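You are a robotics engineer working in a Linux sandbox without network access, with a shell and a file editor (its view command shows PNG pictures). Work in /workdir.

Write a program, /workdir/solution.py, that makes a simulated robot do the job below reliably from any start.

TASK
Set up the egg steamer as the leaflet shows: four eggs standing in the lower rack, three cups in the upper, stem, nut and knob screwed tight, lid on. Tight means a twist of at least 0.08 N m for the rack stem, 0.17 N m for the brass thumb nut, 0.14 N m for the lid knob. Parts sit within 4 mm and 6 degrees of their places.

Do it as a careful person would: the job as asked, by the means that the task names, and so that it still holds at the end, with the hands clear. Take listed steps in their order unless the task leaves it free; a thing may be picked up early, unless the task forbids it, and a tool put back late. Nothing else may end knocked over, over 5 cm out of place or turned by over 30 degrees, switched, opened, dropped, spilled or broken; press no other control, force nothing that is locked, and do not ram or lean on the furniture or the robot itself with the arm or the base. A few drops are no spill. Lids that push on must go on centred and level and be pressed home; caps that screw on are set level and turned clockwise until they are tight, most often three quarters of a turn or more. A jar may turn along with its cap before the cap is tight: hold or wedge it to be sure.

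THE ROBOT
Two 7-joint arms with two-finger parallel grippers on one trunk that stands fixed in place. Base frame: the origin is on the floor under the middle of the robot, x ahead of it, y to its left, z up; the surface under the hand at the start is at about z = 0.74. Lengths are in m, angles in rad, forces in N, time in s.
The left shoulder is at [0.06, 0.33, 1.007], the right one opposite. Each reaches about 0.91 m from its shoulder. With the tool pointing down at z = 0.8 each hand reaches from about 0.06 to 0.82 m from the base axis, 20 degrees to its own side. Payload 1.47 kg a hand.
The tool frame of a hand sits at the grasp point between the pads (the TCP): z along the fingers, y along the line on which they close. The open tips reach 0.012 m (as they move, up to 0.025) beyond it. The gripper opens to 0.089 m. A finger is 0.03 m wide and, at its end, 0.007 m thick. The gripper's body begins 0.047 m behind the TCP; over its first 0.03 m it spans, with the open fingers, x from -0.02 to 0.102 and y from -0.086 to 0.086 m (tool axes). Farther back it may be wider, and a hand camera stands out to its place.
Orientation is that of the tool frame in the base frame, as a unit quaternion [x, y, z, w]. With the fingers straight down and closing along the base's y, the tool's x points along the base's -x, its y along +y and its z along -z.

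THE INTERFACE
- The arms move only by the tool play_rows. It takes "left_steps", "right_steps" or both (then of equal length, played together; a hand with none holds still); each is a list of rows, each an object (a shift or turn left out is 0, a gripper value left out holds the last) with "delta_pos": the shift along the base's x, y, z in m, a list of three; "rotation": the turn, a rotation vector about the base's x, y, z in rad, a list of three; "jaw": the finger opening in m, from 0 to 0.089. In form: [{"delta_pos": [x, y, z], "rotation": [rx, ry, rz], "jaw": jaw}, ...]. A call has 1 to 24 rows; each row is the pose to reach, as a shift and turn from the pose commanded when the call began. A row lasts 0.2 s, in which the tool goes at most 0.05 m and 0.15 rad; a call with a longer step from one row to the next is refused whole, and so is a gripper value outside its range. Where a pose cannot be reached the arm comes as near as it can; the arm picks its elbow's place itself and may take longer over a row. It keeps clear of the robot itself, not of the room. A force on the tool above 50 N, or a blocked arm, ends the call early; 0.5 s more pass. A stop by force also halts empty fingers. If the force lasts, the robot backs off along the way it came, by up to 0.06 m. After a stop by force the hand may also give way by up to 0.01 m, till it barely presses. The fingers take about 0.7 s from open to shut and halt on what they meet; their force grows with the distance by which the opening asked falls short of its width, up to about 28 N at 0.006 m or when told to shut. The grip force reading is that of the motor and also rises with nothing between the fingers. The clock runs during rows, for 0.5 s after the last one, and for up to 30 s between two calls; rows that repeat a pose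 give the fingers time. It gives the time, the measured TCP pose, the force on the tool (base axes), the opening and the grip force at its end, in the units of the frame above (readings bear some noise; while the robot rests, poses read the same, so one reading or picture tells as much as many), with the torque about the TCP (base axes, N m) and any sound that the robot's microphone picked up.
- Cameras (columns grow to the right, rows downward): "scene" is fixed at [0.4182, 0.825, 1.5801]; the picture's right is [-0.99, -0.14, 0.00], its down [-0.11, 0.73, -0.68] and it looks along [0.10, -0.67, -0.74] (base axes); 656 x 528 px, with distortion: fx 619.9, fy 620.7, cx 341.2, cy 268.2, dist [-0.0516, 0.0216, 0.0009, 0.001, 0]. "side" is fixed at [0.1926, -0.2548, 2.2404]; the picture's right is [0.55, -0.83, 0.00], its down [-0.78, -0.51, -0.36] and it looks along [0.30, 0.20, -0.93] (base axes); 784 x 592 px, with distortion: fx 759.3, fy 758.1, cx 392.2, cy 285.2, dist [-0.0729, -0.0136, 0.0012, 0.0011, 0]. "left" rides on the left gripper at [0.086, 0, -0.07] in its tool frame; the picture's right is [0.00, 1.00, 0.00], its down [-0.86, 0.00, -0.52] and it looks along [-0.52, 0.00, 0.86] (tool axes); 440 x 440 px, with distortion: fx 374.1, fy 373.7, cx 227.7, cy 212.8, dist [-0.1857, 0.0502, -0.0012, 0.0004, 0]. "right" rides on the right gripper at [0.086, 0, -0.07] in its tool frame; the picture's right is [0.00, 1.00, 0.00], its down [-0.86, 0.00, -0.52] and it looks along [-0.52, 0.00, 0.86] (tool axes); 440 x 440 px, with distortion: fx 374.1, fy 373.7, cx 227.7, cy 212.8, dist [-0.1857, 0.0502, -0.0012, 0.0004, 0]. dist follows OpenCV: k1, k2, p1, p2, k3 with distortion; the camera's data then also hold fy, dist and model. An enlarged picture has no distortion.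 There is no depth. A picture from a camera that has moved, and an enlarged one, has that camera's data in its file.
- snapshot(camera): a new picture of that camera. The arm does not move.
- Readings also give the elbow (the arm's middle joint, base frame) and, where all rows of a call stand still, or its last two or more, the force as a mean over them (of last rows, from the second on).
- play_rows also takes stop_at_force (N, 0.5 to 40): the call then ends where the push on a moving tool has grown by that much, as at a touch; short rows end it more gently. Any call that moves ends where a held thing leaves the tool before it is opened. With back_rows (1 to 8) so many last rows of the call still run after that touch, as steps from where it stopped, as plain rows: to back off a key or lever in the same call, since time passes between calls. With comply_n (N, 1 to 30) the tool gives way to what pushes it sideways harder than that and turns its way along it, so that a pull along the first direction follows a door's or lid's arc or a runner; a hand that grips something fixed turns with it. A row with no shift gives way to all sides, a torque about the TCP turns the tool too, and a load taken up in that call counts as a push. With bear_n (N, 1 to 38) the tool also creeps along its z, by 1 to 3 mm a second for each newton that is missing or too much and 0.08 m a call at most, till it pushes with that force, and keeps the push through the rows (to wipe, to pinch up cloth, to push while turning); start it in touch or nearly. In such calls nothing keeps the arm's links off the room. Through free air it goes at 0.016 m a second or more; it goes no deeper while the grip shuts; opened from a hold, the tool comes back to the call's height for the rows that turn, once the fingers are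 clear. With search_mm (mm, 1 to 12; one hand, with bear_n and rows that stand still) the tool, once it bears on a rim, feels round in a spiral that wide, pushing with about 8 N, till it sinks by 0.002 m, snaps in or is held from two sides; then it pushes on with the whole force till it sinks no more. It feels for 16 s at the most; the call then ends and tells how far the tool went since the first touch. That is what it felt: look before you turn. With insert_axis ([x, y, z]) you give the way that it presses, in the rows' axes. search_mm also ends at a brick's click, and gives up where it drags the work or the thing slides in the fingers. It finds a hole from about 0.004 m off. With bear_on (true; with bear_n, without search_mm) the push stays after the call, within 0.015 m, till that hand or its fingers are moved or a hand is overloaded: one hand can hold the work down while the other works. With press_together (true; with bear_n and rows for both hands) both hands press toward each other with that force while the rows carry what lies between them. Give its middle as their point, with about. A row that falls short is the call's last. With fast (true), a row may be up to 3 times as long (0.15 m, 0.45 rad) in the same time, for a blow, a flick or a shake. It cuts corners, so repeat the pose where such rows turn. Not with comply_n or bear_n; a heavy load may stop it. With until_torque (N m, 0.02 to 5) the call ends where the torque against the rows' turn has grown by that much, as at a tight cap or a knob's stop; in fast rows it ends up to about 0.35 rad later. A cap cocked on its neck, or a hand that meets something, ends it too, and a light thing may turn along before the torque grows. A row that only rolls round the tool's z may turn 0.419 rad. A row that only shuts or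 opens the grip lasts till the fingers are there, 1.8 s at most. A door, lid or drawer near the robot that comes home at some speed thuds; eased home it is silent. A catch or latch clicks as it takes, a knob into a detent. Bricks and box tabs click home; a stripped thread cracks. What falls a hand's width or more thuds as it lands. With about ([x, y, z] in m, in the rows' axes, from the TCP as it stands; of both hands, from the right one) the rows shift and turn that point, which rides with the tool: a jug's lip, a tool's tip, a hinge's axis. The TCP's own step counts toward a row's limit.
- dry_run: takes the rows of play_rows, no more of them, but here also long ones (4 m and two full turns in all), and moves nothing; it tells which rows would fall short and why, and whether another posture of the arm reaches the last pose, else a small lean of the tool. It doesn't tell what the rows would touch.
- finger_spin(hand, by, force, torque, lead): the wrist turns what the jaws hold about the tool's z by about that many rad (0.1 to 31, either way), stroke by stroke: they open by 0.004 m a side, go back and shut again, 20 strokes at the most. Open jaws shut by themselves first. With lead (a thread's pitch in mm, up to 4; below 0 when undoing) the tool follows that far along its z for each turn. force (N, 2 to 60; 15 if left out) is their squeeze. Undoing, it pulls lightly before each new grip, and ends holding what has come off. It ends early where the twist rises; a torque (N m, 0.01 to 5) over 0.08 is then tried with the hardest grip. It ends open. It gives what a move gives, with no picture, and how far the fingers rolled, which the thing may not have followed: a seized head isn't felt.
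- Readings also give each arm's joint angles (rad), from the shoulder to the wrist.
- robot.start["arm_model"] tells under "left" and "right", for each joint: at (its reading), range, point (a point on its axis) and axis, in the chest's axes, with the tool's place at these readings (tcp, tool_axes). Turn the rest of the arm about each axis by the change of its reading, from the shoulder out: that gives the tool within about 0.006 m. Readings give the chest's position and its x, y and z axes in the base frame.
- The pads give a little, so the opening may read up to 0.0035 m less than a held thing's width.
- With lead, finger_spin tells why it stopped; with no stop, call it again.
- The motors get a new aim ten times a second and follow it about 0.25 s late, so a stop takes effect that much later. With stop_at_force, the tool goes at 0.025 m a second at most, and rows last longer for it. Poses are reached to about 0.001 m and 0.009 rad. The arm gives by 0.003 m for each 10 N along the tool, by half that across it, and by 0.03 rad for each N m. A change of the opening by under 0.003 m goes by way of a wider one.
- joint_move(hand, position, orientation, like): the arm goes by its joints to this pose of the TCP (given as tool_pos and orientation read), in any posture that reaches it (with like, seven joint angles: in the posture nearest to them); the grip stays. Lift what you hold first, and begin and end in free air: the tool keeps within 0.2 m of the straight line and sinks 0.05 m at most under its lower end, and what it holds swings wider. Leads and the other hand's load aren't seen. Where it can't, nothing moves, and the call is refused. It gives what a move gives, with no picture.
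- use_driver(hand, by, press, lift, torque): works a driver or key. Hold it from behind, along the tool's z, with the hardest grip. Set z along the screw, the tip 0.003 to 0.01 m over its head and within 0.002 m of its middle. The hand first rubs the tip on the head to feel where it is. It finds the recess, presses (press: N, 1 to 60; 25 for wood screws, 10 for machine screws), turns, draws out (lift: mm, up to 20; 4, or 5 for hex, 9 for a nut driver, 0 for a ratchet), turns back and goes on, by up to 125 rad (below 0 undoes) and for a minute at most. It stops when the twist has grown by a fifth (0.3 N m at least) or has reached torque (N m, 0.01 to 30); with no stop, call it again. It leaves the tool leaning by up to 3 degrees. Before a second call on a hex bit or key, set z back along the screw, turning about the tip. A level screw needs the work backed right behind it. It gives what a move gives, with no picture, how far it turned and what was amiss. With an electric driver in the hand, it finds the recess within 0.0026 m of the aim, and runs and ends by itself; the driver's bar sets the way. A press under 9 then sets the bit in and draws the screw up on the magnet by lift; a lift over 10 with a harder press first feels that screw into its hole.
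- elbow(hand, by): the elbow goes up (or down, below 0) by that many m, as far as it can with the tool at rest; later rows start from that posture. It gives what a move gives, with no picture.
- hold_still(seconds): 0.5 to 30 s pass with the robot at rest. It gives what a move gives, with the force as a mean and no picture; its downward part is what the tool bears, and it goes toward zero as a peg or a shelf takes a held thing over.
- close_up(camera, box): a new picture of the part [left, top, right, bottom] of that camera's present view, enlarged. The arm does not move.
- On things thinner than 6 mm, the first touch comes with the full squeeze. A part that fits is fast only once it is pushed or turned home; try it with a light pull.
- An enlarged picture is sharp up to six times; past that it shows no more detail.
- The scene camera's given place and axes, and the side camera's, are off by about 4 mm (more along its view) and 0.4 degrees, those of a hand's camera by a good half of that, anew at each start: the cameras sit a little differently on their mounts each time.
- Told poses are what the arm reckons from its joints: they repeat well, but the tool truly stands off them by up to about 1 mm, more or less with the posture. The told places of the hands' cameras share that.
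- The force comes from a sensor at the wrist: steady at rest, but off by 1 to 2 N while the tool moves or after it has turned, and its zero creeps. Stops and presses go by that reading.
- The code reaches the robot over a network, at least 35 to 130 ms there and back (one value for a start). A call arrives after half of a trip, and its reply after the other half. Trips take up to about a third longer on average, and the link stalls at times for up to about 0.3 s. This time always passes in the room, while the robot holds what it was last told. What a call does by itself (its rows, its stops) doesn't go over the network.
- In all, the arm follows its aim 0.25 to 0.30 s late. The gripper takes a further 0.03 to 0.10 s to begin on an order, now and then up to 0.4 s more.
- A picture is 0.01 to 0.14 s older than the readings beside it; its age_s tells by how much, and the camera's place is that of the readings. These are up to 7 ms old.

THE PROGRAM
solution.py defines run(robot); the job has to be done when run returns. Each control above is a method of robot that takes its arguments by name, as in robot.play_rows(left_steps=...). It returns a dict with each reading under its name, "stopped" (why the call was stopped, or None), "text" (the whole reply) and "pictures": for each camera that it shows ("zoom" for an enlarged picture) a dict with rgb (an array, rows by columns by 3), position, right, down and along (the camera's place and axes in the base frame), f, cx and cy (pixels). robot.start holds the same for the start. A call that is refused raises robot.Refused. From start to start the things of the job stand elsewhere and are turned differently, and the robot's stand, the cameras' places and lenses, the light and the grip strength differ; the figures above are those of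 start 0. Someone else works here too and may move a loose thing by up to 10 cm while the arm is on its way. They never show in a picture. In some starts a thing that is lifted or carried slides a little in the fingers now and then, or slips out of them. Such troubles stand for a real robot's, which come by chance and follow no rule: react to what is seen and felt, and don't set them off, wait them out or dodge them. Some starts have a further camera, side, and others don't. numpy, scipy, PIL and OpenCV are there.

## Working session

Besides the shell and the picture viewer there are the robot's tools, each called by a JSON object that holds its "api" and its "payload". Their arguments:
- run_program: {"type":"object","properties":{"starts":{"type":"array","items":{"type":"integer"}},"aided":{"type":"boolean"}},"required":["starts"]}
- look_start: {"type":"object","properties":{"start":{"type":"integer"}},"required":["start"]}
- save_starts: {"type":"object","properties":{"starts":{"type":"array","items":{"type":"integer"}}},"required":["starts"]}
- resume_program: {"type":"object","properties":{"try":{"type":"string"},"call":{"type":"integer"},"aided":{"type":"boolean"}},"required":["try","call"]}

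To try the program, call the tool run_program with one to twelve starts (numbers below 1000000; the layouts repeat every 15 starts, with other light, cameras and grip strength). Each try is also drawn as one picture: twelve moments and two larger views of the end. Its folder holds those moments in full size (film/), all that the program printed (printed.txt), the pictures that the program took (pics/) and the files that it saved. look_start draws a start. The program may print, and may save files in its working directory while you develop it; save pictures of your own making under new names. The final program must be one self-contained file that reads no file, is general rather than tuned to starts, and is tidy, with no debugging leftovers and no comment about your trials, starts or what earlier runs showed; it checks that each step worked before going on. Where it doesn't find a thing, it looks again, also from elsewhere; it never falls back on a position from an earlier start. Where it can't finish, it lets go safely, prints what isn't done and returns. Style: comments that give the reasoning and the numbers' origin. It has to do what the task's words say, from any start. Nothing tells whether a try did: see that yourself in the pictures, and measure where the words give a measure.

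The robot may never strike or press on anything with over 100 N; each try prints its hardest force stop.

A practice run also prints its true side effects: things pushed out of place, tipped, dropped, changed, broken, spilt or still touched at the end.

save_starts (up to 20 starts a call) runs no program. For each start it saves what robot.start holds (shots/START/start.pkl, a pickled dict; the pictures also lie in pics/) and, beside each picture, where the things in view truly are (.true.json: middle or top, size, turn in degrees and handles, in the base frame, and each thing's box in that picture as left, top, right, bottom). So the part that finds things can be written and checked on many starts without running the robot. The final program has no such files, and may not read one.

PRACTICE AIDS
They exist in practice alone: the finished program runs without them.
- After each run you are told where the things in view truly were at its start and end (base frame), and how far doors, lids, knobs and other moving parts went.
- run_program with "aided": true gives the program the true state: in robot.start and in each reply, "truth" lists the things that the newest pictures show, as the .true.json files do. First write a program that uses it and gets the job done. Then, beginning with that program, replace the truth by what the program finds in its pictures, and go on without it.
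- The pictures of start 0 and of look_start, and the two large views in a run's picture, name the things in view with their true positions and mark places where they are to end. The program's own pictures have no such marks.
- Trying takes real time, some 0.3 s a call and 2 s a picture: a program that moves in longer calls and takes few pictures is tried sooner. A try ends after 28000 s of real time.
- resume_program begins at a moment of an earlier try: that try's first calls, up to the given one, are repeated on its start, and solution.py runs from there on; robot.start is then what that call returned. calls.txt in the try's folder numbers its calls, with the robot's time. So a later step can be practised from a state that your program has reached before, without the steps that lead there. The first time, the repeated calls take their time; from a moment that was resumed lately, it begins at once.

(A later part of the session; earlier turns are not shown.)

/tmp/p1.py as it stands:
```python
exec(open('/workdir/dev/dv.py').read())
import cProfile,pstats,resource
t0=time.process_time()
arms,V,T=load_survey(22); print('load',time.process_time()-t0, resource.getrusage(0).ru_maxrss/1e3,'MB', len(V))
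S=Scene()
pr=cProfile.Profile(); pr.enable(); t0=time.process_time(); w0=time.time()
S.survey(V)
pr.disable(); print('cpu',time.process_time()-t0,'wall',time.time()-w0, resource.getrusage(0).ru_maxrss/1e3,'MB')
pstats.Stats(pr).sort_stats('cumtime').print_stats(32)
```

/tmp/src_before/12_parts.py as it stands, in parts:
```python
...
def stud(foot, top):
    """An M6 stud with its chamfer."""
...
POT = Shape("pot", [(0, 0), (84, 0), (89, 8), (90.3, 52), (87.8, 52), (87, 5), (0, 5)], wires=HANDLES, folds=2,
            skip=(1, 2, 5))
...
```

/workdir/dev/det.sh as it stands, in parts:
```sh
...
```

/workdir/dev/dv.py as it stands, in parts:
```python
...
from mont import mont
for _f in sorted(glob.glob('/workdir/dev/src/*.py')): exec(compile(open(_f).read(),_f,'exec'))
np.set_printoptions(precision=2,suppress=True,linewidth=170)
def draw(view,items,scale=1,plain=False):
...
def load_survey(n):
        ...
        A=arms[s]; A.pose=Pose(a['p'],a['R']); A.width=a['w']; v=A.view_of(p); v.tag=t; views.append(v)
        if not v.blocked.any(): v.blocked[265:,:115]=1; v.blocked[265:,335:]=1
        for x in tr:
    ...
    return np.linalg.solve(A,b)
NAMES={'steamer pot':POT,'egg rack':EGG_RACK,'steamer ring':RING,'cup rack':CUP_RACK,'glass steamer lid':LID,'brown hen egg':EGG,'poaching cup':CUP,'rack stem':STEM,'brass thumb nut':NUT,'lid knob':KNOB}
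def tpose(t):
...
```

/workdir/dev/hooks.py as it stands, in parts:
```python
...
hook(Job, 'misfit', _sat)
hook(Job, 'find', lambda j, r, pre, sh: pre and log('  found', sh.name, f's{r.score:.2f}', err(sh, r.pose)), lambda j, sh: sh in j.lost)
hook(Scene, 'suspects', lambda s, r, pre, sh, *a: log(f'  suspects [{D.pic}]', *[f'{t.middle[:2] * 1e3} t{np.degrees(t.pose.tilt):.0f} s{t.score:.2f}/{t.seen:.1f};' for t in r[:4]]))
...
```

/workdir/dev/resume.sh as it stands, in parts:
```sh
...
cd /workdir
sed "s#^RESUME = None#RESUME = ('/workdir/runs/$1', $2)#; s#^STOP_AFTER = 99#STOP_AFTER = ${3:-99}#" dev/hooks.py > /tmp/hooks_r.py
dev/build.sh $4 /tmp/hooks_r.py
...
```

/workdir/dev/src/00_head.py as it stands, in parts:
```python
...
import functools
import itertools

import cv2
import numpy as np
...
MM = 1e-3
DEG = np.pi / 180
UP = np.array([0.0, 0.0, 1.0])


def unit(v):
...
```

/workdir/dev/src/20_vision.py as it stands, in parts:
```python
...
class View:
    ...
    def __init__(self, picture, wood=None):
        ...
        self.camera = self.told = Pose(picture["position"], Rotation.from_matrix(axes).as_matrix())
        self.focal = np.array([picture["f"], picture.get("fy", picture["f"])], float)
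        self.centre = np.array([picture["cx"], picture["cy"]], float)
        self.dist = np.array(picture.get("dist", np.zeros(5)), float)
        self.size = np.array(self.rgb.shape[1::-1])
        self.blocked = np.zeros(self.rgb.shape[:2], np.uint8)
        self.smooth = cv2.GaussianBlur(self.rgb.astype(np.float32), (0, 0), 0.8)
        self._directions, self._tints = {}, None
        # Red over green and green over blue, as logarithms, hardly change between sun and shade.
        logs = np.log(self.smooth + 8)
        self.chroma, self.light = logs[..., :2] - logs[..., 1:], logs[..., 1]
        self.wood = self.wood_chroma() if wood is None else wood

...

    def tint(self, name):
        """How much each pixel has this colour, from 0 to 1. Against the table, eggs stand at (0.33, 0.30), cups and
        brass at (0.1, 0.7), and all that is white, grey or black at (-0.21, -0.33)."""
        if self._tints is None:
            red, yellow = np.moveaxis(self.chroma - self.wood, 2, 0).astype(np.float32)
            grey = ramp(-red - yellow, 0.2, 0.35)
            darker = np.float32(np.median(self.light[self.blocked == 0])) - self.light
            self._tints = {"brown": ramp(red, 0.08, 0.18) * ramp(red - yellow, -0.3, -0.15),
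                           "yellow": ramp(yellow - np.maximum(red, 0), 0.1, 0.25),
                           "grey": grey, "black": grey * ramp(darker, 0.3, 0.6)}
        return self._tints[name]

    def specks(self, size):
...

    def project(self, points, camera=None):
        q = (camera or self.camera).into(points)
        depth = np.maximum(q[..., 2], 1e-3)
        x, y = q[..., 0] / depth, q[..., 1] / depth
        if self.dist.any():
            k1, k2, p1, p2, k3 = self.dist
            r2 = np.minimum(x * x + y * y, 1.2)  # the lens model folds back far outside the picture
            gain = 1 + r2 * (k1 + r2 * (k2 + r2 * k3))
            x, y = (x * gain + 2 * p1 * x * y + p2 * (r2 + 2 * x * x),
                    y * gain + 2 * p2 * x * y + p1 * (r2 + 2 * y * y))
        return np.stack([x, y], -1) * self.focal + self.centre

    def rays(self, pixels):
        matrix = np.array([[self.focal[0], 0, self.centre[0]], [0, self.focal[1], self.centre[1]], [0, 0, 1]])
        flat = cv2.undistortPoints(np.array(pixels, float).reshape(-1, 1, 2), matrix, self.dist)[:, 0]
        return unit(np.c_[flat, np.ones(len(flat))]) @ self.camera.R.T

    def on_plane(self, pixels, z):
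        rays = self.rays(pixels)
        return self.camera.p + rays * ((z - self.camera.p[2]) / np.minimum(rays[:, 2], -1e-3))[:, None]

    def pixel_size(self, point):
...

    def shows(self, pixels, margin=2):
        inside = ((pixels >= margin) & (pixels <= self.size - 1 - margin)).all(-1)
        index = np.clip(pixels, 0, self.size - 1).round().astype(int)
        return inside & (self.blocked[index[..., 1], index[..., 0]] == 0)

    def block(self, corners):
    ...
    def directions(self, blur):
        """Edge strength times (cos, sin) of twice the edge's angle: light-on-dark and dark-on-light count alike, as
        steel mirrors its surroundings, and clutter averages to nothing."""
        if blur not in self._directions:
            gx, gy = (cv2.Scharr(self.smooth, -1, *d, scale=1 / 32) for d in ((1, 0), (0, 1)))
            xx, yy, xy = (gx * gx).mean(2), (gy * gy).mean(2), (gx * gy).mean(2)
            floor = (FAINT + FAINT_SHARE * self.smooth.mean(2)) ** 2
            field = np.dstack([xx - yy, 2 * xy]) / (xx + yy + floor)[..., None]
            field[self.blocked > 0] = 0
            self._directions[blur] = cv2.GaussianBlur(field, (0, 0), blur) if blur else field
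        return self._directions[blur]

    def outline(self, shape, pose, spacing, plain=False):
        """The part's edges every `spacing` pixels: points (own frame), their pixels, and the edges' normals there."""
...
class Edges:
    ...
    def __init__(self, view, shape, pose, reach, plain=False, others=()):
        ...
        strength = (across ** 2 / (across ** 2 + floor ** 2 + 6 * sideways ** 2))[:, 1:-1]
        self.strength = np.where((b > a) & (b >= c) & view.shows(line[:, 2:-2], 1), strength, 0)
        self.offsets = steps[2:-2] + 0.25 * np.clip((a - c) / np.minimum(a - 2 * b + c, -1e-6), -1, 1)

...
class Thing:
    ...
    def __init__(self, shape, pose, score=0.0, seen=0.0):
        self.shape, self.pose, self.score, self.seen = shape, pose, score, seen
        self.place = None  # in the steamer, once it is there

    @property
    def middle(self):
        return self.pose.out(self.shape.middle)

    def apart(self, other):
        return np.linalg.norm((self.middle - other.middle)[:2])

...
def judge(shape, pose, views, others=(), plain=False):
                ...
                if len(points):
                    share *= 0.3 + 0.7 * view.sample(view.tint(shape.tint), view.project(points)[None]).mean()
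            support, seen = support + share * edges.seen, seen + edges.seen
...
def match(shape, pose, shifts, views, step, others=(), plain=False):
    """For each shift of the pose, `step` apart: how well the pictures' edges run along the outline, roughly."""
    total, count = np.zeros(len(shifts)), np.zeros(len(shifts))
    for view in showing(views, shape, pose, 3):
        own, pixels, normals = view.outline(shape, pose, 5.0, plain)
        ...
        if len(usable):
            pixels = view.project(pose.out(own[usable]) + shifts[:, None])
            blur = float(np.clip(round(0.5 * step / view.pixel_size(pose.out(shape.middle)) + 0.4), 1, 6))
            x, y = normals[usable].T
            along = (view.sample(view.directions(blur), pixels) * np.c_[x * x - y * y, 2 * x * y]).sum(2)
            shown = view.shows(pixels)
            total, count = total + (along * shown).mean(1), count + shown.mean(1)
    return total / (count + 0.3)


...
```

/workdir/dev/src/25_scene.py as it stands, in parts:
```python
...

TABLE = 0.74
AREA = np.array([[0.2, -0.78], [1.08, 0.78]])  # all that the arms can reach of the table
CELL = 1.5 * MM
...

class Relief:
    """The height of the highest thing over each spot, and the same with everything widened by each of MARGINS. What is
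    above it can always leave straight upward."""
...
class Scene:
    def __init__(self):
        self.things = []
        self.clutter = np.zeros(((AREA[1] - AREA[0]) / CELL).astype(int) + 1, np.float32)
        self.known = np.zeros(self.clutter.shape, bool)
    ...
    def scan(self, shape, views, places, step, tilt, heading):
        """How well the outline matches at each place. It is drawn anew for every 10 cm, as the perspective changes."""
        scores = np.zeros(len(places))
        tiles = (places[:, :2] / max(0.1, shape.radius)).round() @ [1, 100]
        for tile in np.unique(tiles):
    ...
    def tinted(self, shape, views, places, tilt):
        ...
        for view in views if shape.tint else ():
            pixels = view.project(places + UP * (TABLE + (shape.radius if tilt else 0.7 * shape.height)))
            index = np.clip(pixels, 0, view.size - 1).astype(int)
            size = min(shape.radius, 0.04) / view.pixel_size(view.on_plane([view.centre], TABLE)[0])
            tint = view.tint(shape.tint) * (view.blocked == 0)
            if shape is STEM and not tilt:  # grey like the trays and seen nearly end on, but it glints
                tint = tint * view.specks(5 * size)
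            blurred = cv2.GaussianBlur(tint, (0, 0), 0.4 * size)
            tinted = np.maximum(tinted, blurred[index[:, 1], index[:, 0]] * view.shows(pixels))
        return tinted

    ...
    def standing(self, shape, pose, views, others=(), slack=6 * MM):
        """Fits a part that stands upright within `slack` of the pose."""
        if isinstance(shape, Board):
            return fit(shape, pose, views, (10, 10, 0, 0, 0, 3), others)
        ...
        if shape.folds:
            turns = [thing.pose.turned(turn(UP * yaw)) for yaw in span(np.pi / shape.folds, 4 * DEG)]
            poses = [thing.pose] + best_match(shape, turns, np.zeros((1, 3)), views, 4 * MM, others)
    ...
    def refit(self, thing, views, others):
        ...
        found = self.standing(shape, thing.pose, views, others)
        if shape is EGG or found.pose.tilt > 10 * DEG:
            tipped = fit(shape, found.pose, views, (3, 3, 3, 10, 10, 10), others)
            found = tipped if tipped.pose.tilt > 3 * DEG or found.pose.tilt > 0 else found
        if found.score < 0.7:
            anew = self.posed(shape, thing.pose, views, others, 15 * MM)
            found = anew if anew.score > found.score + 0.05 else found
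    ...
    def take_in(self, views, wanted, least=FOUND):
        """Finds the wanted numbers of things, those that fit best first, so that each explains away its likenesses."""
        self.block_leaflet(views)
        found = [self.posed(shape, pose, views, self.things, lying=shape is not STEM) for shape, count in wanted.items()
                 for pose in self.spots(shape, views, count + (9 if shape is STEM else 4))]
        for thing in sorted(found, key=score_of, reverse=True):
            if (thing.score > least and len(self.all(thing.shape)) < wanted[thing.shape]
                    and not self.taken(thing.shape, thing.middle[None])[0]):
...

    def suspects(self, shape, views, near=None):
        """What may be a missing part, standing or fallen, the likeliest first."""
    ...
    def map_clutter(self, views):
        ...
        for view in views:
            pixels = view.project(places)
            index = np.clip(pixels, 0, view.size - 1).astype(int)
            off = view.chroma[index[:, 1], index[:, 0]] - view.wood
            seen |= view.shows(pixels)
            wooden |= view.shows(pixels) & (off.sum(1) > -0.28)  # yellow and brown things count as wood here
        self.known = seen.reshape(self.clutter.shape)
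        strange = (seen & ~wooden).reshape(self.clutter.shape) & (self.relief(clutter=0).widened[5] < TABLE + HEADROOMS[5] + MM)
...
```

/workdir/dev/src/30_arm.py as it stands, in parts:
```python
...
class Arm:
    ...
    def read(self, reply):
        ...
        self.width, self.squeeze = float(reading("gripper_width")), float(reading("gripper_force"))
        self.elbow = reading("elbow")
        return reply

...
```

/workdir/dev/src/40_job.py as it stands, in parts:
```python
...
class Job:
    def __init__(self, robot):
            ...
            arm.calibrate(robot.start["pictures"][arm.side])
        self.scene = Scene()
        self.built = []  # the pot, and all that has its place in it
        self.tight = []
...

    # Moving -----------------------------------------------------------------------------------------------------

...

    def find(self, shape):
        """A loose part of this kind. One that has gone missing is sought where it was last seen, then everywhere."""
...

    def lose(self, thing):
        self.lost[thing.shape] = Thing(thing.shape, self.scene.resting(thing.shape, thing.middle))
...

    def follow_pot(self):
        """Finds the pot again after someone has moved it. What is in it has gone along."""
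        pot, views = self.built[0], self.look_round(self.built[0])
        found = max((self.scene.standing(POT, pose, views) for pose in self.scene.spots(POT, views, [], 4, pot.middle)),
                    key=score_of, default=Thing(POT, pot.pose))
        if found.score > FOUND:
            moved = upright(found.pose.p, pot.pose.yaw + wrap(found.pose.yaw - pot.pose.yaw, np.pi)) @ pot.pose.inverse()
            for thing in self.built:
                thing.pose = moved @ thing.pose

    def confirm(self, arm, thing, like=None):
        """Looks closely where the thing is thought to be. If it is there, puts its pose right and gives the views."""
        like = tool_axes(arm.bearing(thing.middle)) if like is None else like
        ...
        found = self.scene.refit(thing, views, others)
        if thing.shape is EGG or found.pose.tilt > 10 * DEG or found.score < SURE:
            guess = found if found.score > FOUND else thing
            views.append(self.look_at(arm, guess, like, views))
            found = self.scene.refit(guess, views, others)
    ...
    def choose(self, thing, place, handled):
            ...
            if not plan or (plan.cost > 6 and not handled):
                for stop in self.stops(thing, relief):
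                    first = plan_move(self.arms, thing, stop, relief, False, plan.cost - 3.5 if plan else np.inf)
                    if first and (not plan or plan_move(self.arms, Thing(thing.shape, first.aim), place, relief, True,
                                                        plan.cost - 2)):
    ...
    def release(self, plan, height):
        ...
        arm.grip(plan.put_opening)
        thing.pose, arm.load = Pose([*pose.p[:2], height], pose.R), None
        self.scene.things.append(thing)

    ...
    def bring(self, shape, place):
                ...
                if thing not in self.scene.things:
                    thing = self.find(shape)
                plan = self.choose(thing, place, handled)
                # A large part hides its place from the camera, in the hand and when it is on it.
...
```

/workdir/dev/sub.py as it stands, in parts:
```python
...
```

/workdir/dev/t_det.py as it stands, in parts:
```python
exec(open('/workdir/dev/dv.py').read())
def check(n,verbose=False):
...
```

```bash
cd /workdir; cat > /tmp/e1.py <<'E'
import sys; sys.path.insert(0,'/workdir/dev')
from sub import sub
sub('20','''        self.focal = np.array([picture["f"], picture.get("fy", picture["f"])], float)
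        self.centre = np.array([picture["cx"], picture["cy"]], float)
        self.dist = np.array(picture.get("dist", np.zeros(5)), float)
        self.size = np.array(self.rgb.shape[1::-1])
        self.blocked = np.zeros(self.rgb.shape[:2], np.uint8)
        self.smooth = cv2.GaussianBlur(self.rgb.astype(np.float32), (0, 0), 0.8)
        self._directions, self._tints = {}, None
        # Red over green and green over blue, as logarithms, hardly change between sun and shade.
        logs = np.log(self.smooth + 8)
        self.chroma, self.light = logs[..., :2] - logs[..., 1:], logs[..., 1]
''','''        self.focal = float(picture["f"]), float(picture.get("fy", picture["f"]))
        self.centre = float(picture["cx"]), float(picture["cy"])
        self.dist = [float(k) for k in picture.get("dist", [0] * 5)]
        self.size = np.array(self.rgb.shape[1::-1])
        self.blocked = np.ones(self.rgb.shape[:2], np.uint8)  # what is of no use: the border, and what is in the way
        self.blocked[2:-2, 2:-2] = 0
        self.smooth = cv2.GaussianBlur(self.rgb.astype(np.float32), (0, 0), 0.8)
        self._directions = {}
        # Red over green and green over blue, as logarithms, hardly change between sun and shade.
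        self.colours = cv2.transform(np.log(self.smooth + 8), np.array([[1.0, -1, 0], [0, 1, -1], [0, 1, 0]]))
        self.chroma, self.light = self.colours[..., :2], self.colours[..., 2]
''')
sub('20','''    def tint(self, name):
        """How much each pixel has this colour, from 0 to 1. Against the table, eggs stand at (0.33, 0.30), cups and
        brass at (0.1, 0.7), and all that is white, grey or black at (-0.21, -0.33)."""
        if self._tints is None:
            red, yellow = np.moveaxis(self.chroma - self.wood, 2, 0).astype(np.float32)
            grey = ramp(-red - yellow, 0.2, 0.35)
            darker = np.float32(np.median(self.light[self.blocked == 0])) - self.light
            self._tints = {"brown": ramp(red, 0.08, 0.18) * ramp(red - yellow, -0.3, -0.15),
                           "yellow": ramp(yellow - np.maximum(red, 0), 0.1, 0.25),
                           "grey": grey, "black": grey * ramp(darker, 0.3, 0.6)}
        return self._tints[name]
''','''    def tint(self, name, colours):
        """How much these of the picture's colours have the named tint, from 0 to 1. Against the table, eggs stand at
        (0.33, 0.30), cups and brass at (0.1, 0.7), and all that is white, grey or black at (-0.21, -0.33)."""
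        red, yellow = (colours[..., k] - float(self.wood[k]) for k in (0, 1))
        if name == "brown":
            return ramp(red, 0.08, 0.18) * ramp(red - yellow, -0.3, -0.15)
        if name == "yellow":
            return ramp(yellow - np.maximum(red, 0), 0.1, 0.25)
        grey = ramp(-red - yellow, 0.2, 0.35)
        if name == "grey":
            return grey
        usual = np.median(self.light[::4, ::4][self.blocked[::4, ::4] == 0])
        return grey * ramp(usual - colours[..., 2], 0.3, 0.6)
''')
sub('20','''    def project(self, points, camera=None):
        q = (camera or self.camera).into(points)
        depth = np.maximum(q[..., 2], 1e-3)
        x, y = q[..., 0] / depth, q[..., 1] / depth
        if self.dist.any():
            k1, k2, p1, p2, k3 = self.dist
            r2 = np.minimum(x * x + y * y, 1.2)  # the lens model folds back far outside the picture
            gain = 1 + r2 * (k1 + r2 * (k2 + r2 * k3))
            x, y = (x * gain + 2 * p1 * x * y + p2 * (r2 + 2 * x * x),
                    y * gain + 2 * p2 * x * y + p1 * (r2 + 2 * y * y))
        return np.stack([x, y], -1) * self.focal + self.centre

    def rays(self, pixels):
        matrix = np.array([[self.focal[0], 0, self.centre[0]], [0, self.focal[1], self.centre[1]], [0, 0, 1]])
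        flat = cv2.undistortPoints(np.array(pixels, float).reshape(-1, 1, 2), matrix, self.dist)[:, 0]
        return unit(np.c_[flat, np.ones(len(flat))]) @ self.camera.R.T

    def on_plane(self, pixels, z):
        rays = self.rays(pixels)
        return self.camera.p + rays * ((z - self.camera.p[2]) / np.minimum(rays[:, 2], -1e-3))[:, None]
''','''    def lens(self, x, y, depth):
        """The columns and rows of points that are given in the camera's frame."""
        depth = np.maximum(depth, 1e-3)
        x, y = x / depth, y / depth
        k1, k2, p1, p2, k3 = self.dist
        r2 = np.minimum(x * x + y * y, 1.2)  # the lens model folds back far outside the picture
        gain = 1 + r2 * (k1 + r2 * (k2 + r2 * k3)) + 2 * p1 * y + 2 * p2 * x
        return (x * gain + p2 * r2) * self.focal[0] + self.centre[0], (y * gain + p1 * r2) * self.focal[1] + self.centre[1]

    def project(self, points, camera=None):
        return np.array(self.lens(*(camera or self.camera).into(points).T)).T

    @property
    def target(self):
        """The point of the table in the middle of the picture."""
        return self.camera.p + self.camera.axis * (TABLE - self.camera.p[2]) / self.camera.axis[2]
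''')
sub('20','''    def shows(self, pixels, margin=2):
        inside = ((pixels >= margin) & (pixels <= self.size - 1 - margin)).all(-1)
        index = np.clip(pixels, 0, self.size - 1).round().astype(int)
        return inside & (self.blocked[index[..., 1], index[..., 0]] == 0)
''','''    def index(self, pixels):
        """The nearest rows and columns that the picture has."""
        return tuple(np.minimum(np.maximum(pixels[..., k] + 0.5, 0), self.size[k] - 1).astype(int) for k in (1, 0))

    def shows(self, pixels):
        return self.blocked[self.index(pixels)] == 0
''')
sub('20','''        """Edge strength times (cos, sin) of twice the edge's angle: light-on-dark and dark-on-light count alike, as
        steel mirrors its surroundings, and clutter averages to nothing."""
        if blur not in self._directions:
            gx, gy = (cv2.Scharr(self.smooth, -1, *d, scale=1 / 32) for d in ((1, 0), (0, 1)))
            xx, yy, xy = (gx * gx).mean(2), (gy * gy).mean(2), (gx * gy).mean(2)
            floor = (FAINT + FAINT_SHARE * self.smooth.mean(2)) ** 2
            field = np.dstack([xx - yy, 2 * xy]) / (xx + yy + floor)[..., None]
            field[self.blocked > 0] = 0
            self._directions[blur] = cv2.GaussianBlur(field, (0, 0), blur) if blur else field
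        return self._directions[blur]
''','''        """Edge strength times (cos, sin) of twice the edge's angle: light-on-dark and dark-on-light count alike, as
        steel mirrors its surroundings, and clutter averages to nothing. A third layer tells where the picture is of
        use. They are kept as bytes, from 0 for -1 to 254 for 1."""
        if blur not in self._directions:
            gx, gy = (cv2.Scharr(self.smooth, -1, *d, scale=1 / 32) for d in ((1, 0), (0, 1)))
            xx, yy, xy, light = (a @ np.full(3, 1 / 3, np.float32) for a in (gx * gx, gy * gy, gx * gy, self.smooth))
            clear = np.float32(self.blocked == 0)
            weight = clear / (xx + yy + (FAINT + FAINT_SHARE * light) ** 2)
            layers = [cv2.GaussianBlur(layer * weight, (0, 0), blur) * clear for layer in (xx - yy, 2 * xy)]
            self._directions[blur] = (127.5 + 127 * np.dstack(layers + [clear])).astype(np.uint8)
        return self._directions[blur]
''')
sub('20','view.shows(line[:, 2:-2], 1)','view.shows(line[:, 2:-2])')
sub('20','''share *= 0.3 + 0.7 * view.sample(view.tint(shape.tint), view.project(points)[None]).mean()''',
 '''share *= 0.3 + 0.7 * view.tint(shape.tint, view.colours[view.index(view.project(points))]).mean()''')
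sub('20','''    total, count = np.zeros(len(shifts)), np.zeros(len(shifts))
''','''    sums = np.zeros((len(shifts), 2))
''')
sub('20','''            pixels = view.project(pose.out(own[usable]) + shifts[:, None])
            blur = float(np.clip(round(0.5 * step / view.pixel_size(pose.out(shape.middle)) + 0.4), 1, 6))
            x, y = normals[usable].T
            along = (view.sample(view.directions(blur), pixels) * np.c_[x * x - y * y, 2 * x * y]).sum(2)
            shown = view.shows(pixels)
            total, count = total + (along * shown).mean(1), count + shown.mean(1)
    return total / (count + 0.3)
''','''            points, moves = view.camera.into(pose.out(own[usable])), shifts @ view.camera.R
            columns, rows = view.lens(*(np.add.outer(*map(np.float32, pair)) for pair in zip(moves.T, points.T)))
            blur = float(np.clip(round(0.5 * step / view.pixel_size(pose.out(shape.middle)) + 0.4), 1, 6))
            layers = cv2.remap(view.directions(blur), columns, rows, cv2.INTER_LINEAR, borderMode=cv2.BORDER_REPLICATE)
            x, y = normals[usable].T
            weights = np.zeros((len(usable), 3, 2), np.float32)
            weights[:, 0, 0], weights[:, 1, 0], weights[:, 2, 1] = x * x - y * y, 2 * x * y, 1
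            sums += (np.float32(layers) - 127).reshape(len(shifts), -1) @ weights.reshape(-1, 2) / (127 * len(usable))
    return sums[:, 0] / (sums[:, 1] + 0.3)
''')
sub('25','''            pixels = view.project(places + UP * (TABLE + (shape.radius if tilt else 0.7 * shape.height)))
            index = np.clip(pixels, 0, view.size - 1).astype(int)
            size = min(shape.radius, 0.04) / view.pixel_size(view.on_plane([view.centre], TABLE)[0])
            tint = view.tint(shape.tint) * (view.blocked == 0)
''','''            index = view.index(view.project(places + UP * (TABLE + (shape.radius if tilt else 0.7 * shape.height))))
            size = min(shape.radius, 0.04) / view.pixel_size(view.target)
            tint = view.tint(shape.tint, view.colours) * (view.blocked == 0)
''')
sub('25','''            blurred = cv2.GaussianBlur(tint, (0, 0), 0.4 * size)
            tinted = np.maximum(tinted, blurred[index[:, 1], index[:, 0]] * view.shows(pixels))
''','''            tinted = np.maximum(tinted, (cv2.GaussianBlur(tint, (0, 0), 0.4 * size) * (view.blocked == 0))[index])
''')
sub('25','''            pixels = view.project(places)
            index = np.clip(pixels, 0, view.size - 1).astype(int)
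            off = view.chroma[index[:, 1], index[:, 0]] - view.wood
            seen |= view.shows(pixels)
            wooden |= view.shows(pixels) & (off.sum(1) > -0.28)  # yellow and brown things count as wood here
''','''            index = view.index(np.transpose(view.lens(*np.float32(view.camera.into(places).T))))
            woodlike = (view.chroma - view.wood).sum(2) > -0.28  # yellow and brown things count as wood here
            seen |= (view.blocked == 0)[index]
            wooden |= (woodlike & (view.blocked == 0))[index]
''')
sub('25','''TABLE = 0.74
''','')
sub('00','''UP = np.array([0.0, 0.0, 1.0])
''','''UP = np.array([0.0, 0.0, 1.0])
TABLE = 0.74
''')
E
python3 /tmp/e1.py; sed -i 's/if not v.blocked.any(): v.blocked/if not v.blocked[2:-2,2:-2].any(): v.blocked/' dev/dv.py; grep -n "on_plane\|\.rays(" dev/src/*.py; python3 /tmp/p1.py 2>&1 | cut -c1-130 | grep -v '^$' | head -30
```

```text
load 0.43623789700000015 151.044 MB 10
cpu 23.59830351 wall 21.401943922042847 268.464 MB
         7274624 function calls (7265509 primitive calls) in 21.391 seconds
   Ordered by: cumulative time
   List reduced from 289 to 32 due to restriction <32>
   ncalls  tottime  percall  cumtime  percall filename:lineno(function)
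        1    0.000    0.000   21.402   21.402 /workdir/dev/src/25_scene.py:219(survey)
        4    0.001    0.000   20.658    5.164 /workdir/dev/src/25_scene.py:184(take_in)
       79    0.001    0.000   12.840    0.163 /workdir/dev/src/25_scene.py:159(posed)
     2568    0.548    0.000    9.178    0.004 /workdir/dev/src/20_vision.py:267(match)
      219    0.023    0.000    8.717    0.040 /workdir/dev/src/20_vision.py:250(fit)
       13    0.121    0.009    7.811    0.601 /workdir/dev/src/25_scene.py:108(spots)
       79    0.003    0.000    7.791    0.099 /workdir/dev/src/25_scene.py:130(standing)
    10380    0.154    0.000    6.281    0.001 /workdir/dev/src/20_vision.py:114(outline)
       21    0.317    0.015    5.952    0.283 /workdir/dev/src/25_scene.py:75(scan)
     3807    0.543    0.000    5.875    0.002 /workdir/dev/src/20_vision.py:139(__init__)
       22    0.002    0.000    5.005    0.228 /workdir/dev/src/25_scene.py:145(fallen)
     9115    1.277    0.000    4.851    0.001 /workdir/dev/src/10_shapes.py:47(edges)
      105    0.005    0.000    3.935    0.037 /workdir/dev/src/20_vision.py:286(best_match)
    10893    0.492    0.000    3.231    0.000 /workdir/dev/src/20_vision.py:120(sees)
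    98111    0.340    0.000    2.598    0.000 /workdir/dev/src/20_vision.py:60(project)
   104694    2.330    0.000    2.330    0.000 /workdir/dev/src/20_vision.py:51(lens)
      219    0.037    0.000    2.166    0.010 /workdir/dev/src/20_vision.py:229(judge)
      659    0.128    0.000    2.131    0.003 /workdir/dev/src/20_vision.py:177(settle)
       45    0.000    0.000    1.997    0.044 /workdir/dev/src/25_scene.py:141(<genexpr>)
    11956    1.334    0.000    1.592    0.000 /workdir/dev/src/10_shapes.py:80(hides)
   241122    1.485    0.000    1.485    0.000 {method 'reduce' of 'numpy.ufunc' objects}
    35776    0.127    0.000    1.367    0.000 /workdir/dev/src/20_vision.py:161(moved)
     8347    0.328    0.000    1.346    0.000 /workdir/dev/src/10_shapes.py:145(hides)
    16413    1.303    0.000    1.303    0.000 {remap}
```

```bash
cd /workdir; cat dev/ends.py; python3 dev/ends.py 024_start{23,25,29,32,34,35,36,44} 2>&1 | cut -c1-260; grep -h "tighten" runs/024_start{23,25,29,32,34,35,36,44}/dev.log | awk '{print $4,$6}' | tr '\n' ';' | cut -c1-1200
```

```text
"""python3 dev/ends.py run... : offsets of the parts from the pot in the last saved view that has truth"""
import pickle,glob,sys,numpy as np
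for run in sys.argv[1:]:
    for f in sorted(glob.glob(f'/workdir/runs/{run}/v*.pkl'))[::-1]:
        T=pickle.load(open(f,'rb'))['truth']; pot=[t for t in T if t['name']=='steamer pot']
        if pot: break
    pot=pot[0]; out=[]
    for t in T:
        d=(np.array(t['centre'])-pot['centre'])*1e3
        if np.hypot(*d[:2])<70 and t is not pot:
            n=t['name'].split(); n=n[-1] if n[-1]!='rack' else n[0]+'R'
            r=np.hypot(*d[:2]); s=f"{n}:{r:.0f},{t['centre'][2]*1e3:.0f}"+(f",t{t['tilt']}" if t['tilt'] else '')
            if n=='eggR': s+=f",y{(t['yaw']-pot['yaw']+45)%90-45:.0f}"
            if n=='cupR': s+=f",y{(t['yaw']-pot['yaw']+60)%120-60:.0f}"
            out.append(s)
    print(run,*out)
024_start23 eggR:1,770,y0 ring:1,825 cupR:0,845,y1 lid:1,879 egg:51,778 egg:52,778 egg:50,778 egg:51,778 cup:49,837 cup:48,837 cup:49,837 stem:1,824 nut:1,860 knob:1,902
024_start25 eggR:2,770,y-2 ring:1,825 cupR:2,845,y0 lid:1,879 egg:51,778,t1 egg:51,778,t1 egg:49,778,t2 egg:53,778,t1 cup:49,837 cup:47,837 cup:51,837 stem:2,824 nut:2,860 knob:1,902
024_start29 eggR:2,770,y-1 ring:2,825 cupR:2,845,y0 lid:1,879 egg:50,778,t1 egg:50,778 egg:52,778 egg:52,778 cup:50,837 cup:47,837 cup:49,837 stem:2,824 nut:2,860 knob:1,902
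024_start32 eggR:1,770,y-2 ring:1,825 cupR:1,845,y1 lid:1,879 egg:52,778 egg:49,778,t1 egg:52,778,t1 egg:51,778,t1 cup:51,837 cup:48,837 cup:50,837 stem:1,824 nut:1,860 knob:1,902
024_start34 eggR:1,770,y-4 ring:0,825 cupR:2,845,y-2 lid:1,879 egg:50,778 egg:52,778,t1 egg:50,778 egg:52,778 cup:47,837 cup:50,837 cup:50,837 stem:1,824 nut:1,860 knob:1,902
024_start35 eggR:0,770,y-2 ring:1,825 cupR:1,845,y-1 lid:1,879 egg:51,778 egg:52,778,t1 egg:50,778 egg:51,778 cup:49,837 cup:48,837 cup:50,837 stem:0,824 nut:0,860 knob:1,902
024_start36 eggR:1,770,y0 ring:1,825 cupR:1,845,y2 lid:2,879 egg:50,778,t1 egg:50,778,t1 egg:51,778,t1 egg:52,778 cup:50,837 cup:49,837 cup:49,837 stem:1,824 nut:1,860 knob:2,902
024_start44 eggR:0,770,y-1 ring:1,825 cupR:1,845,y1 lid:0,879 egg:52,778,t1 egg:51,778 egg:52,778 egg:51,778 cup:49,837 cup:49,837 cup:48,837 stem:0,824 nut:0,860 knob:0,902
7N 0.18;10N 0.26;12N 0.25;7N 0.22;10N 0.21;13N 0.23;12N 0.25;7N 0.19;10N 0.28;12N 0.26;7N 0.19;10N 0.26;12N 0.24;7N 0.20;10N 0.27;12N 0.24;7N 0.20;10N 0.27;12N 0.25;7N 0.19;10N 0.28;12N 0.25;7N 0.11;10N 0.14;10N 0.25;12N 0.25;
```

```bash
cd /workdir; bash dev/det.sh 2>&1 | cut -c1-200
```

```text
16 16s [2, 1, 2] 
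17 16s [2, 1, 2] 
18 16s [2, 1, 3] 
19 15s [2, 1, 3] cup rack s0.74 e[-2.6  0.5  0. ]; egg s0.64 e[-3.1  0.9 -0.6]; egg s0.68 e[-1.9  0.1 -0.1] yaw0 tilt 33/32; stem s0.41 e[-0.3  1.8  0.5]
20 16s [2, 1, 3] 
21 17s [2, 1, 3] 
22 15s [2, 1, 4] 
23 16s [2, 1, 3] egg s0.57 e[-0.9 -0.4 -0.1] yaw0 tilt 15/0; stem s0.44 e[-1.7  2.1  0.5]
24 16s [2, 1, 2] 
25 17s [2, 1, 3] MISS knob [ 0.83 -0.44  0.76]
26 15s [2, 1, 4] egg s0.52 e[ 0.  -1.1  1.7] yaw0 tilt 104/100
27 15s [2, 1, 4] egg s0.86 e[-0.4 -0.2  0.2] yaw0 tilt 57/55
28 15s [2, 1, 3] 
29 16s [2, 1, 2] 
30 17s [2, 1, 3] 
```

```bash
cd /workdir; cat > /tmp/k1.py <<'E'
import sys
src=open('/workdir/dev/dv.py').read()
if sys.argv[1]=='old': src=src.replace('/workdir/dev/src/*.py','/workdir/dev/snap/src_024/*.py')
exec(src)
arms,V,T=load_survey(25); S=Scene()
S.take_in(V, {TRAY: 2, LEAFLET: 1}, 0.3)
S.take_in(V, {shape: count for shape, count in NEEDED.items() if shape.radius > 0.05})
align(V, [thing for thing in S.things if thing.shape in NEEDED]); S.map_clutter(V)
print([t['centre'] for t in T if t['name']=='lid knob'])
for pose in S.spots(KNOB,V,5):
    t=S.posed(KNOB,pose,V,S.things); print(pose.p,t.middle,round(t.score,2),round(t.seen,2),np.degrees(t.pose.tilt).round())
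print('suspects',[(t.middle,round(t.score,2),np.degrees(t.pose.tilt).round()) for t in S.suspects(KNOB,V)])
E
python3 /tmp/k1.py old & python3 /tmp/k1.py new > /tmp/o2; wait; cat /tmp/o2; grep -n -A8 "STEP 17" runs/024_start25/dev.log | cut -c1-200
```

```text
[[0.832, -0.444, 0.755]]
[0.6  0.13 0.74] [0.6  0.14 0.76] 0.39 4.45 0.0
[0.6  0.2  0.74] [0.6  0.2  0.76] 0.39 5.0 0.0
[ 0.78 -0.32  0.74] [ 0.78 -0.31  0.76] 0.27 1.33 0.0
[0.53 0.21 0.74] [0.53 0.2  0.76] 0.33 5.0 0.0
[ 0.83 -0.44  0.74] [ 0.83 -0.44  0.76] 0.35 1.0 66.0
suspects [(array([0.6 , 0.14, 0.76]), np.float64(0.39), np.float64(0.0)), (array([0.6 , 0.2 , 0.76]), np.float64(0.39), np.float64(0.0)), (array([ 0.83, -0.44,  0.76]), np.float64(0.35), np.float64(66.0)), (array([0.53, 0.2 , 0.76]), np.float64(0.33), np.float64(0.0)), (array([0.67, 0.59, 0.75]), np.float64(0.27), np.float64(0.0))]
[[0.832, -0.444, 0.755]]
[0.6  0.13 0.74] [0.6  0.14 0.76] 0.37 4.45 0.0
[0.6  0.2  0.74] [0.6  0.2  0.76] 0.38 5.0 0.0
[ 0.78 -0.32  0.74] [ 0.78 -0.31  0.76] 0.25 1.33 0.0
[0.53 0.21 0.74] [0.53 0.2  0.76] 0.3 5.0 0.0
[ 0.83 -0.44  0.74] [ 0.83 -0.44  0.76] 0.35 1.0 66.0
suspects [(array([0.6 , 0.2 , 0.76]), np.float64(0.38), np.float64(0.0)), (array([0.6 , 0.14, 0.76]), np.float64(0.37), np.float64(0.0)), (array([ 0.83, -0.44,  0.76]), np.float64(0.35), np.float64(66.0)), (array([0.53, 0.2 , 0.76]), np.float64(0.3), np.float64(0.0)), (array([0.79, 0.55, 0.76]), np.float64(0.26), np.float64(65.0)), (array([0.64, 0.58, 0.75]), np.float64(0.25), np.float64(0.0))]
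195:[464 1009s] STEP 17 bring knob
196-[489 1049s]   suspects [95] [ 831.4 -442.6] t67 s0.41/1.1; [530.3 133.6] t0 s0.39/5.0; [640.8 588.8] t66 s0.28/2.0;
197-[493 1062s]   examine [96, 97] knob s0.65 at [ 831.9 -443.1  751.7] tilt 63.9/65 ERR [-0.1  0.9 -3.3]
198-[497 1071s]   examine [98, 99] knob s0.64 at [ 831.8 -443.3  751.3] tilt 62.6/65 ERR [-0.2  0.7 -3.7]
199-[497 1071s]   plan r c18.3 h-0 l20 > h-100 l20 off-0 d8.0 gaps10,10 to [470. -60. 740.]
200-[499 1081s]   settle
201-[500 1081s]   last look [100] s0.60 seen 1.00 [-1.2  0.1]
202-[503 1088s]   took w35.6 f25 off[ 0.7  0.6 70.4]
203-[505 1092s]   hold [101] moved [ 1.7 -0.7 -4.6] turned [0.  2.2 0.2] at [469.4 -59.7 858. ] tilt 60.4/65 ERR [-0.6  0.3  1. ]
```

```bash
cd /workdir; cat > /tmp/e2.py <<'E'
import sys; sys.path.insert(0,'/workdir/dev')
from sub import sub
sub('00','import itertools\n','import itertools\nimport time\n')
sub('30','''        self.elbow = reading("elbow")
''','''        self.elbow, self.read_at = reading("elbow"), time.monotonic()
''')
sub('25','''    def __init__(self):
        self.things = []
''','''    def __init__(self, check_in):
        self.things, self.check_in = [], check_in
''')
sub('25','''        scores = np.zeros(len(places))
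        tiles =''','''        self.check_in()
        scores = np.zeros(len(places))
        tiles =''')
sub('25','''        """Fits a part that stands upright within `slack` of the pose."""
''','''        """Fits a part that stands within `slack` of the pose, and tilted as that is."""
        self.check_in()
''')
sub('25','turns = [thing.pose.turned(turn(UP * yaw)) for yaw','turns = [thing.pose.turned(turn(thing.pose.axis * yaw)) for yaw')
sub('25','''        if shape is EGG or found.pose.tilt > 10 * DEG:
            tipped = fit(shape, found.pose, views, (3, 3, 3, 10, 10, 10), others)
            found = tipped if tipped.pose.tilt > 3 * DEG or found.pose.tilt > 0 else found
        if found.score < 0.7:
''','''        if thing.unsteady:
            tipped = fit(shape, found.pose, views, (3, 3, 3, 10, 10, 10), others)
            found = tipped if tipped.pose.tilt > 3 * DEG or found.pose.tilt > 0 else found
        if found.score < 0.7 and not thing.adrift:
''')
sub('20','''        self.place = None  # in the steamer, once it is there
''','''        self.place = None  # in the steamer, once it is there
        self.adrift = False  # it has dropped onto the steamer

    @property
    def unsteady(self):
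        """Whether its height and tilt are unknown, so that it takes two views to tell its pose."""
        return self.adrift or self.shape is EGG or self.pose.tilt > 10 * DEG
''')
sub('25','''        self.block_leaflet(views)
        spots = self.spots(shape, [view.without(self.things) for view in views], 8, near, lying=True)
        found = sorted((self.posed(shape, pose, views, self.things) for pose in spots), key=score_of, reverse=True)
        return [thing for k, thing in enumerate(found) if thing.score > 0.25 and not any(map(thing.twin_of, found[:k]))]
''','''        self.take_in(views, {EGG_HOLDER: 4})  # those that the eggs hid would pass for the knob
        spots = self.spots(shape, [view.without(self.things) for view in views], 8, near, lying=True)
        return ranked(self.posed(shape, pose, views, self.things) for pose in spots)

    def dropped(self, shape, views, place):
        """The same for a part that may have landed on the steamer: at any tilt, and from 40 mm below its place, as in a
        hole, to 24 mm above, as on a stud. The steamer's own edges would pass for it, and are left out."""
        views = [view.without(self.things) for view in views]
        step, half, tilts = (3 * MM, 0.08, (25, 45)) if shape.radius < 0.05 else (4 * MM, 0.048, (7, 15, 25))
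        shifts = grid(span(half, step), span(half, step), place[2] - TABLE + np.arange(-40, 25, 8) * MM)
        poses = [self.resting(shape, place, tilt, heading) for tilt in [0.0, *np.radians(tilts), *shape.rests]
                 for heading in shape.headings(tilt)]
        found = []
        for pose in best_match(shape, poses, shifts, views, step, plain=True, keep=10):
            pose = fit(shape, pose, views, (4, 4, 4, 10, 10, 10), self.things, plain=True).pose
            found.append(self.standing(shape, pose, views, self.things, 2 * MM))
            found[-1].adrift = True
        return ranked(found)
''')
sub('25','''class Relief:
''','''def ranked(things):
    """Those that are worth a close look, the likeliest first and each once."""
    things = sorted(things, key=score_of, reverse=True)
    return [thing for k, thing in enumerate(things) if thing.score > 0.25 and not any(map(thing.twin_of, things[:k]))]


class Relief:
''')
sub('40','''        self.scene = Scene()
''','''        self.scene = Scene(self.check_in)
''')
sub('40','''    # Moving ---''','''    def check_in(self):
        """Long searches read the robot now and then, so that the link to it never lies silent for long."""
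        if time.monotonic() - max(arm.read_at for arm in self.arms) > 20:
            self.arms[0].call("hold_still", seconds=0.5)

    # Moving ---''')
s=open('/workdir/dev/src/40_job.py').read()
a=s.index('    def find(self, shape):'); b=s.index('    def lose(self, thing):')
s=s[:a]+'''    def find(self, shape, place=None):
        """A loose part of this kind. One that has gone missing is sought where it was last seen, on the steamer if that
        was near, and then everywhere."""
        lost, scene = self.lost.pop(shape, None), self.scene
        if lost and lost.apart(self.built[0]) < POT.radius + shape.radius + 0.03:
            if self.seek(scene.dropped(shape, self.look_round(Thing(shape, place.pose)), place.pose.p)):
                return scene.things[-1]
        if lost:
            self.seek(scene.suspects(shape, self.look_round(lost), lost.middle))
        for shift in (0.04, -0.03, None):
            loose = [thing for thing in scene.all(shape) if thing not in self.built]
            if loose:
                return min(loose, key=lambda thing: thing.pose.tilt + sum(map(thing.apart, self.built[:1])))
            if shift is None:
                raise Failure(f"the {shape.name} is nowhere to be seen")
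            for arm in self.arms:
                self.park(arm)
            self.seek(scene.suspects(shape, self.overview(shift)))

    def seek(self, suspects):
        """Looks closely at what may be the missing part, till it is."""
        for thing in suspects[:4]:
            self.scene.things.append(thing)
            if self.confirm(self.nearest(thing), thing):
                return True
            self.scene.things.remove(thing)
        return False

'''+s[b:]
a=s.index('    def follow_pot(self):'); b=s.index('    def confirm(')
s=s[:a]+'''    def follow_pot(self):
        """Finds the steamer again by its topmost wall, in case it has been moved. What is in it has gone along."""
        wall = [thing for thing in self.built if thing.shape in (POT, RING)][-1]
        views, shifts = self.look_round(wall), grid(span(0.11, 4 * MM), span(0.11, 4 * MM), [0.0])
        pose = best_match(wall.shape, [wall.pose], shifts, views, 4 * MM, plain=True)[0]
        found = self.scene.standing(wall.shape, pose, views)
        if found.score > FOUND and found.apart(wall) > 3 * MM:
            moved = upright(found.pose.p, found.pose.yaw) @ upright(wall.pose.p, wall.pose.yaw).inverse()
            for thing in self.built:
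                thing.pose = moved @ thing.pose

'''+s[b:]
open('/workdir/dev/src/40_job.py','w').write(s)
sub('40','''        if thing.shape is EGG or found.pose.tilt > 10 * DEG or found.score < SURE:
            guess = found if found.score > FOUND else thing
''','''        found.adrift = thing.adrift
        if found.unsteady or found.score < SURE:
            guess = found if found.score > FOUND else thing
''')
sub('40','''        thing.pose, arm.load = Pose([*pose.p[:2], height], pose.R), None
''','''        thing.pose, thing.adrift, arm.load = Pose([*pose.p[:2], height], pose.R), False, None
''')
sub('40','thing = self.find(shape)\n','thing = self.find(shape, place)\n')
sub('40','''                for stop in self.stops(thing, relief):
                    first =''','''                for stop in self.stops(thing, relief):
                    self.check_in()
                    first =''')
sub('dev/hooks.py','''lambda j, r, pre, sh: pre and log('  found', sh.name, f's{r.score:.2f}', err(sh, r.pose)), lambda j, sh: sh in j.lost)''','''lambda j, r, pre, sh, *a: pre and log('  found', sh.name, f's{r.score:.2f}', err(sh, r.pose)), lambda j, sh, *a: sh in j.lost)
hook(Scene, 'dropped', lambda s, r, pre, sh, *a: log(f'  dropped [{D.pic}]', *[f'{t.middle * 1e3} t{np.degrees(t.pose.tilt):.0f} s{t.score:.2f}/{t.seen:.1f};' for t in r[:4]]))''')
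E
python3 /tmp/e2.py; sed -i 's/Scene()/Scene(lambda: None)/g' dev/*.py; cat dev/show.py; sed -n '/STEP 16/,$p' runs/024_start33/dev.log | cut -c1-220
```

```text
"""python3 dev/show.py run v1 v2 ... -> /tmp/m.png montage of saved looks with outlines"""
exec(open('/workdir/dev/dv.py').read())
SH={s.name:s for s in list(NEEDED)+[TRAY,LEAFLET,EGG_HOLDER]}
def thing(x): return None if x is None else Thing(SH[x[0]],Pose(x[1],x[2]),x[3])
_arms={}
def load_view(run,n):
    d=pickle.load(open(f'/workdir/runs/{run}/v{n:03d}.pkl','rb'))
    if not _arms:
        class RB: start=pickle.load(open('/workdir/shots/0/start.pkl','rb'))
        _arms.update({s:Arm(RB,s) for s in ('left','right')})
    a=_arms[d['side']]; a.pose=Pose(d['p'],d['R']); a.width=d['width']; a.mount=Pose(*d['mount']); a.wood=d['wood']; a.load=thing(d['load'])
    class R2:
        def snapshot(camera): return {'pictures':{camera:d['picture']}}
    a.robot=R2; v=a.look(); v.d=d; v.arm=a; v.things=[thing(x) for x in d['things']]; v.load=a.load
    return v
def sheet(ims,cols=3,out='/tmp/m.png'):
    ims=ims+[0*ims[0]]*(-len(ims)%cols)
    cv2.imwrite(out,np.vstack([np.hstack(ims[k:k+cols]) for k in range(0,len(ims),cols)]))
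if __name__=='__main__':
    ims=[]
    for n in sys.argv[2:]:
        v=load_view(sys.argv[1],int(n.rstrip('r')))
        items=[(t.shape,t.pose) for t in v.things if t.shape in NEEDED]+([(v.load.shape,v.tool@v.load.pose)] if v.load else [])
        im=draw(v,[] if n.endswith('r') else [i for i in items if v.camera.into(i[1].p)[2]>0.03]); cv2.putText(im,n,(5,20),0,0.7,(0,0,255),2); ims.append(im)
    sheet(ims,min(3,len(ims)))
[449 920s] STEP 16 bring lid
[453 932s]   examine [87] ring s0.79 at [616.  -31.9 825.4] tilt 0.2/0 ERR [-0.   0.1  0.4]
[455 935s]   examine [88] lid s0.85 at [ 582.7 -361.7  765. ] tilt 0.0/0 ERR [-0.3  0.3  0. ]
[455 935s]   plan r c0.0 h0 l0 > h31 l0 off0 d5.5 gaps10,10 to [615.8 -31.9 858.4]
[457 938s]   last look [89] s0.69 seen 0.84 [-0.1  0. ]
[460 942s]   took w5.6 f27 off[-0.1 -0.6 70.3]
[461 946s]   stopped: stopped in row 12 (right hand): the held thing left the tool; the commanded pose is now the measured one
[461 946s] SETBACK stopped in row 12 (right hand): the held thing left the tool; the commanded pose is now the measured one
[461 946s]   set_down w0.0
[465 952s]   suspects [91]
[490 986s]   suspects [103]
[514 1018s]   suspects [115]
[514 1018s] FAILURE the lid is nowhere to be seen
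[514 1018s] DONE
```

```bash
cd /workdir; cat > dev/t_drop.py <<'E'
"""python3 dev/t_drop.py run v1 v2 shape z : dropped() on saved views"""
import sys
_a=sys.argv[1:]
__name__='x'; exec(open('/workdir/dev/show.py').read())
import resource
V=[load_view(_a[0],int(n)) for n in _a[1:3]]; sh=SH[_a[3]]
S=Scene(lambda:None); S.things=V[1].things; pot=S.all(POT)[0]
place=np.r_[pot.pose.p[:2],float(_a[4])]
t0=time.time(); F=S.dropped(sh,V,place); print(f'{time.time()-t0:.1f}s',resource.getrusage(0).ru_maxrss//1000,'MB')
print('truth',[(t['centre'],t['tilt']) for t in V[1].d['truth'] if NAMES.get(t['name']) is sh])
for t in F: print((t.middle*1e3).round(1),f't{np.degrees(t.pose.tilt):.0f} s{t.score:.2f} seen {t.seen:.2f}', 'unmasked',round(judge(sh,t.pose,V,S.things).score,2))
sheet([draw(v,[(sh,t.pose) for t in F[:1]]) for v in V]+[v.rgb[:,:,::-1]*(1-v.without(S.things).blocked[...,None]) for v in V],2)
E
python3 dev/t_drop.py 024_start33 90 91 lid 0.858
```

```text
2.1s 139 MB
truth [([0.611, -0.021, 0.883], 9)]
[611.  -20.7 882.9] t9 s0.78 seen 0.99 unmasked 0.78
```

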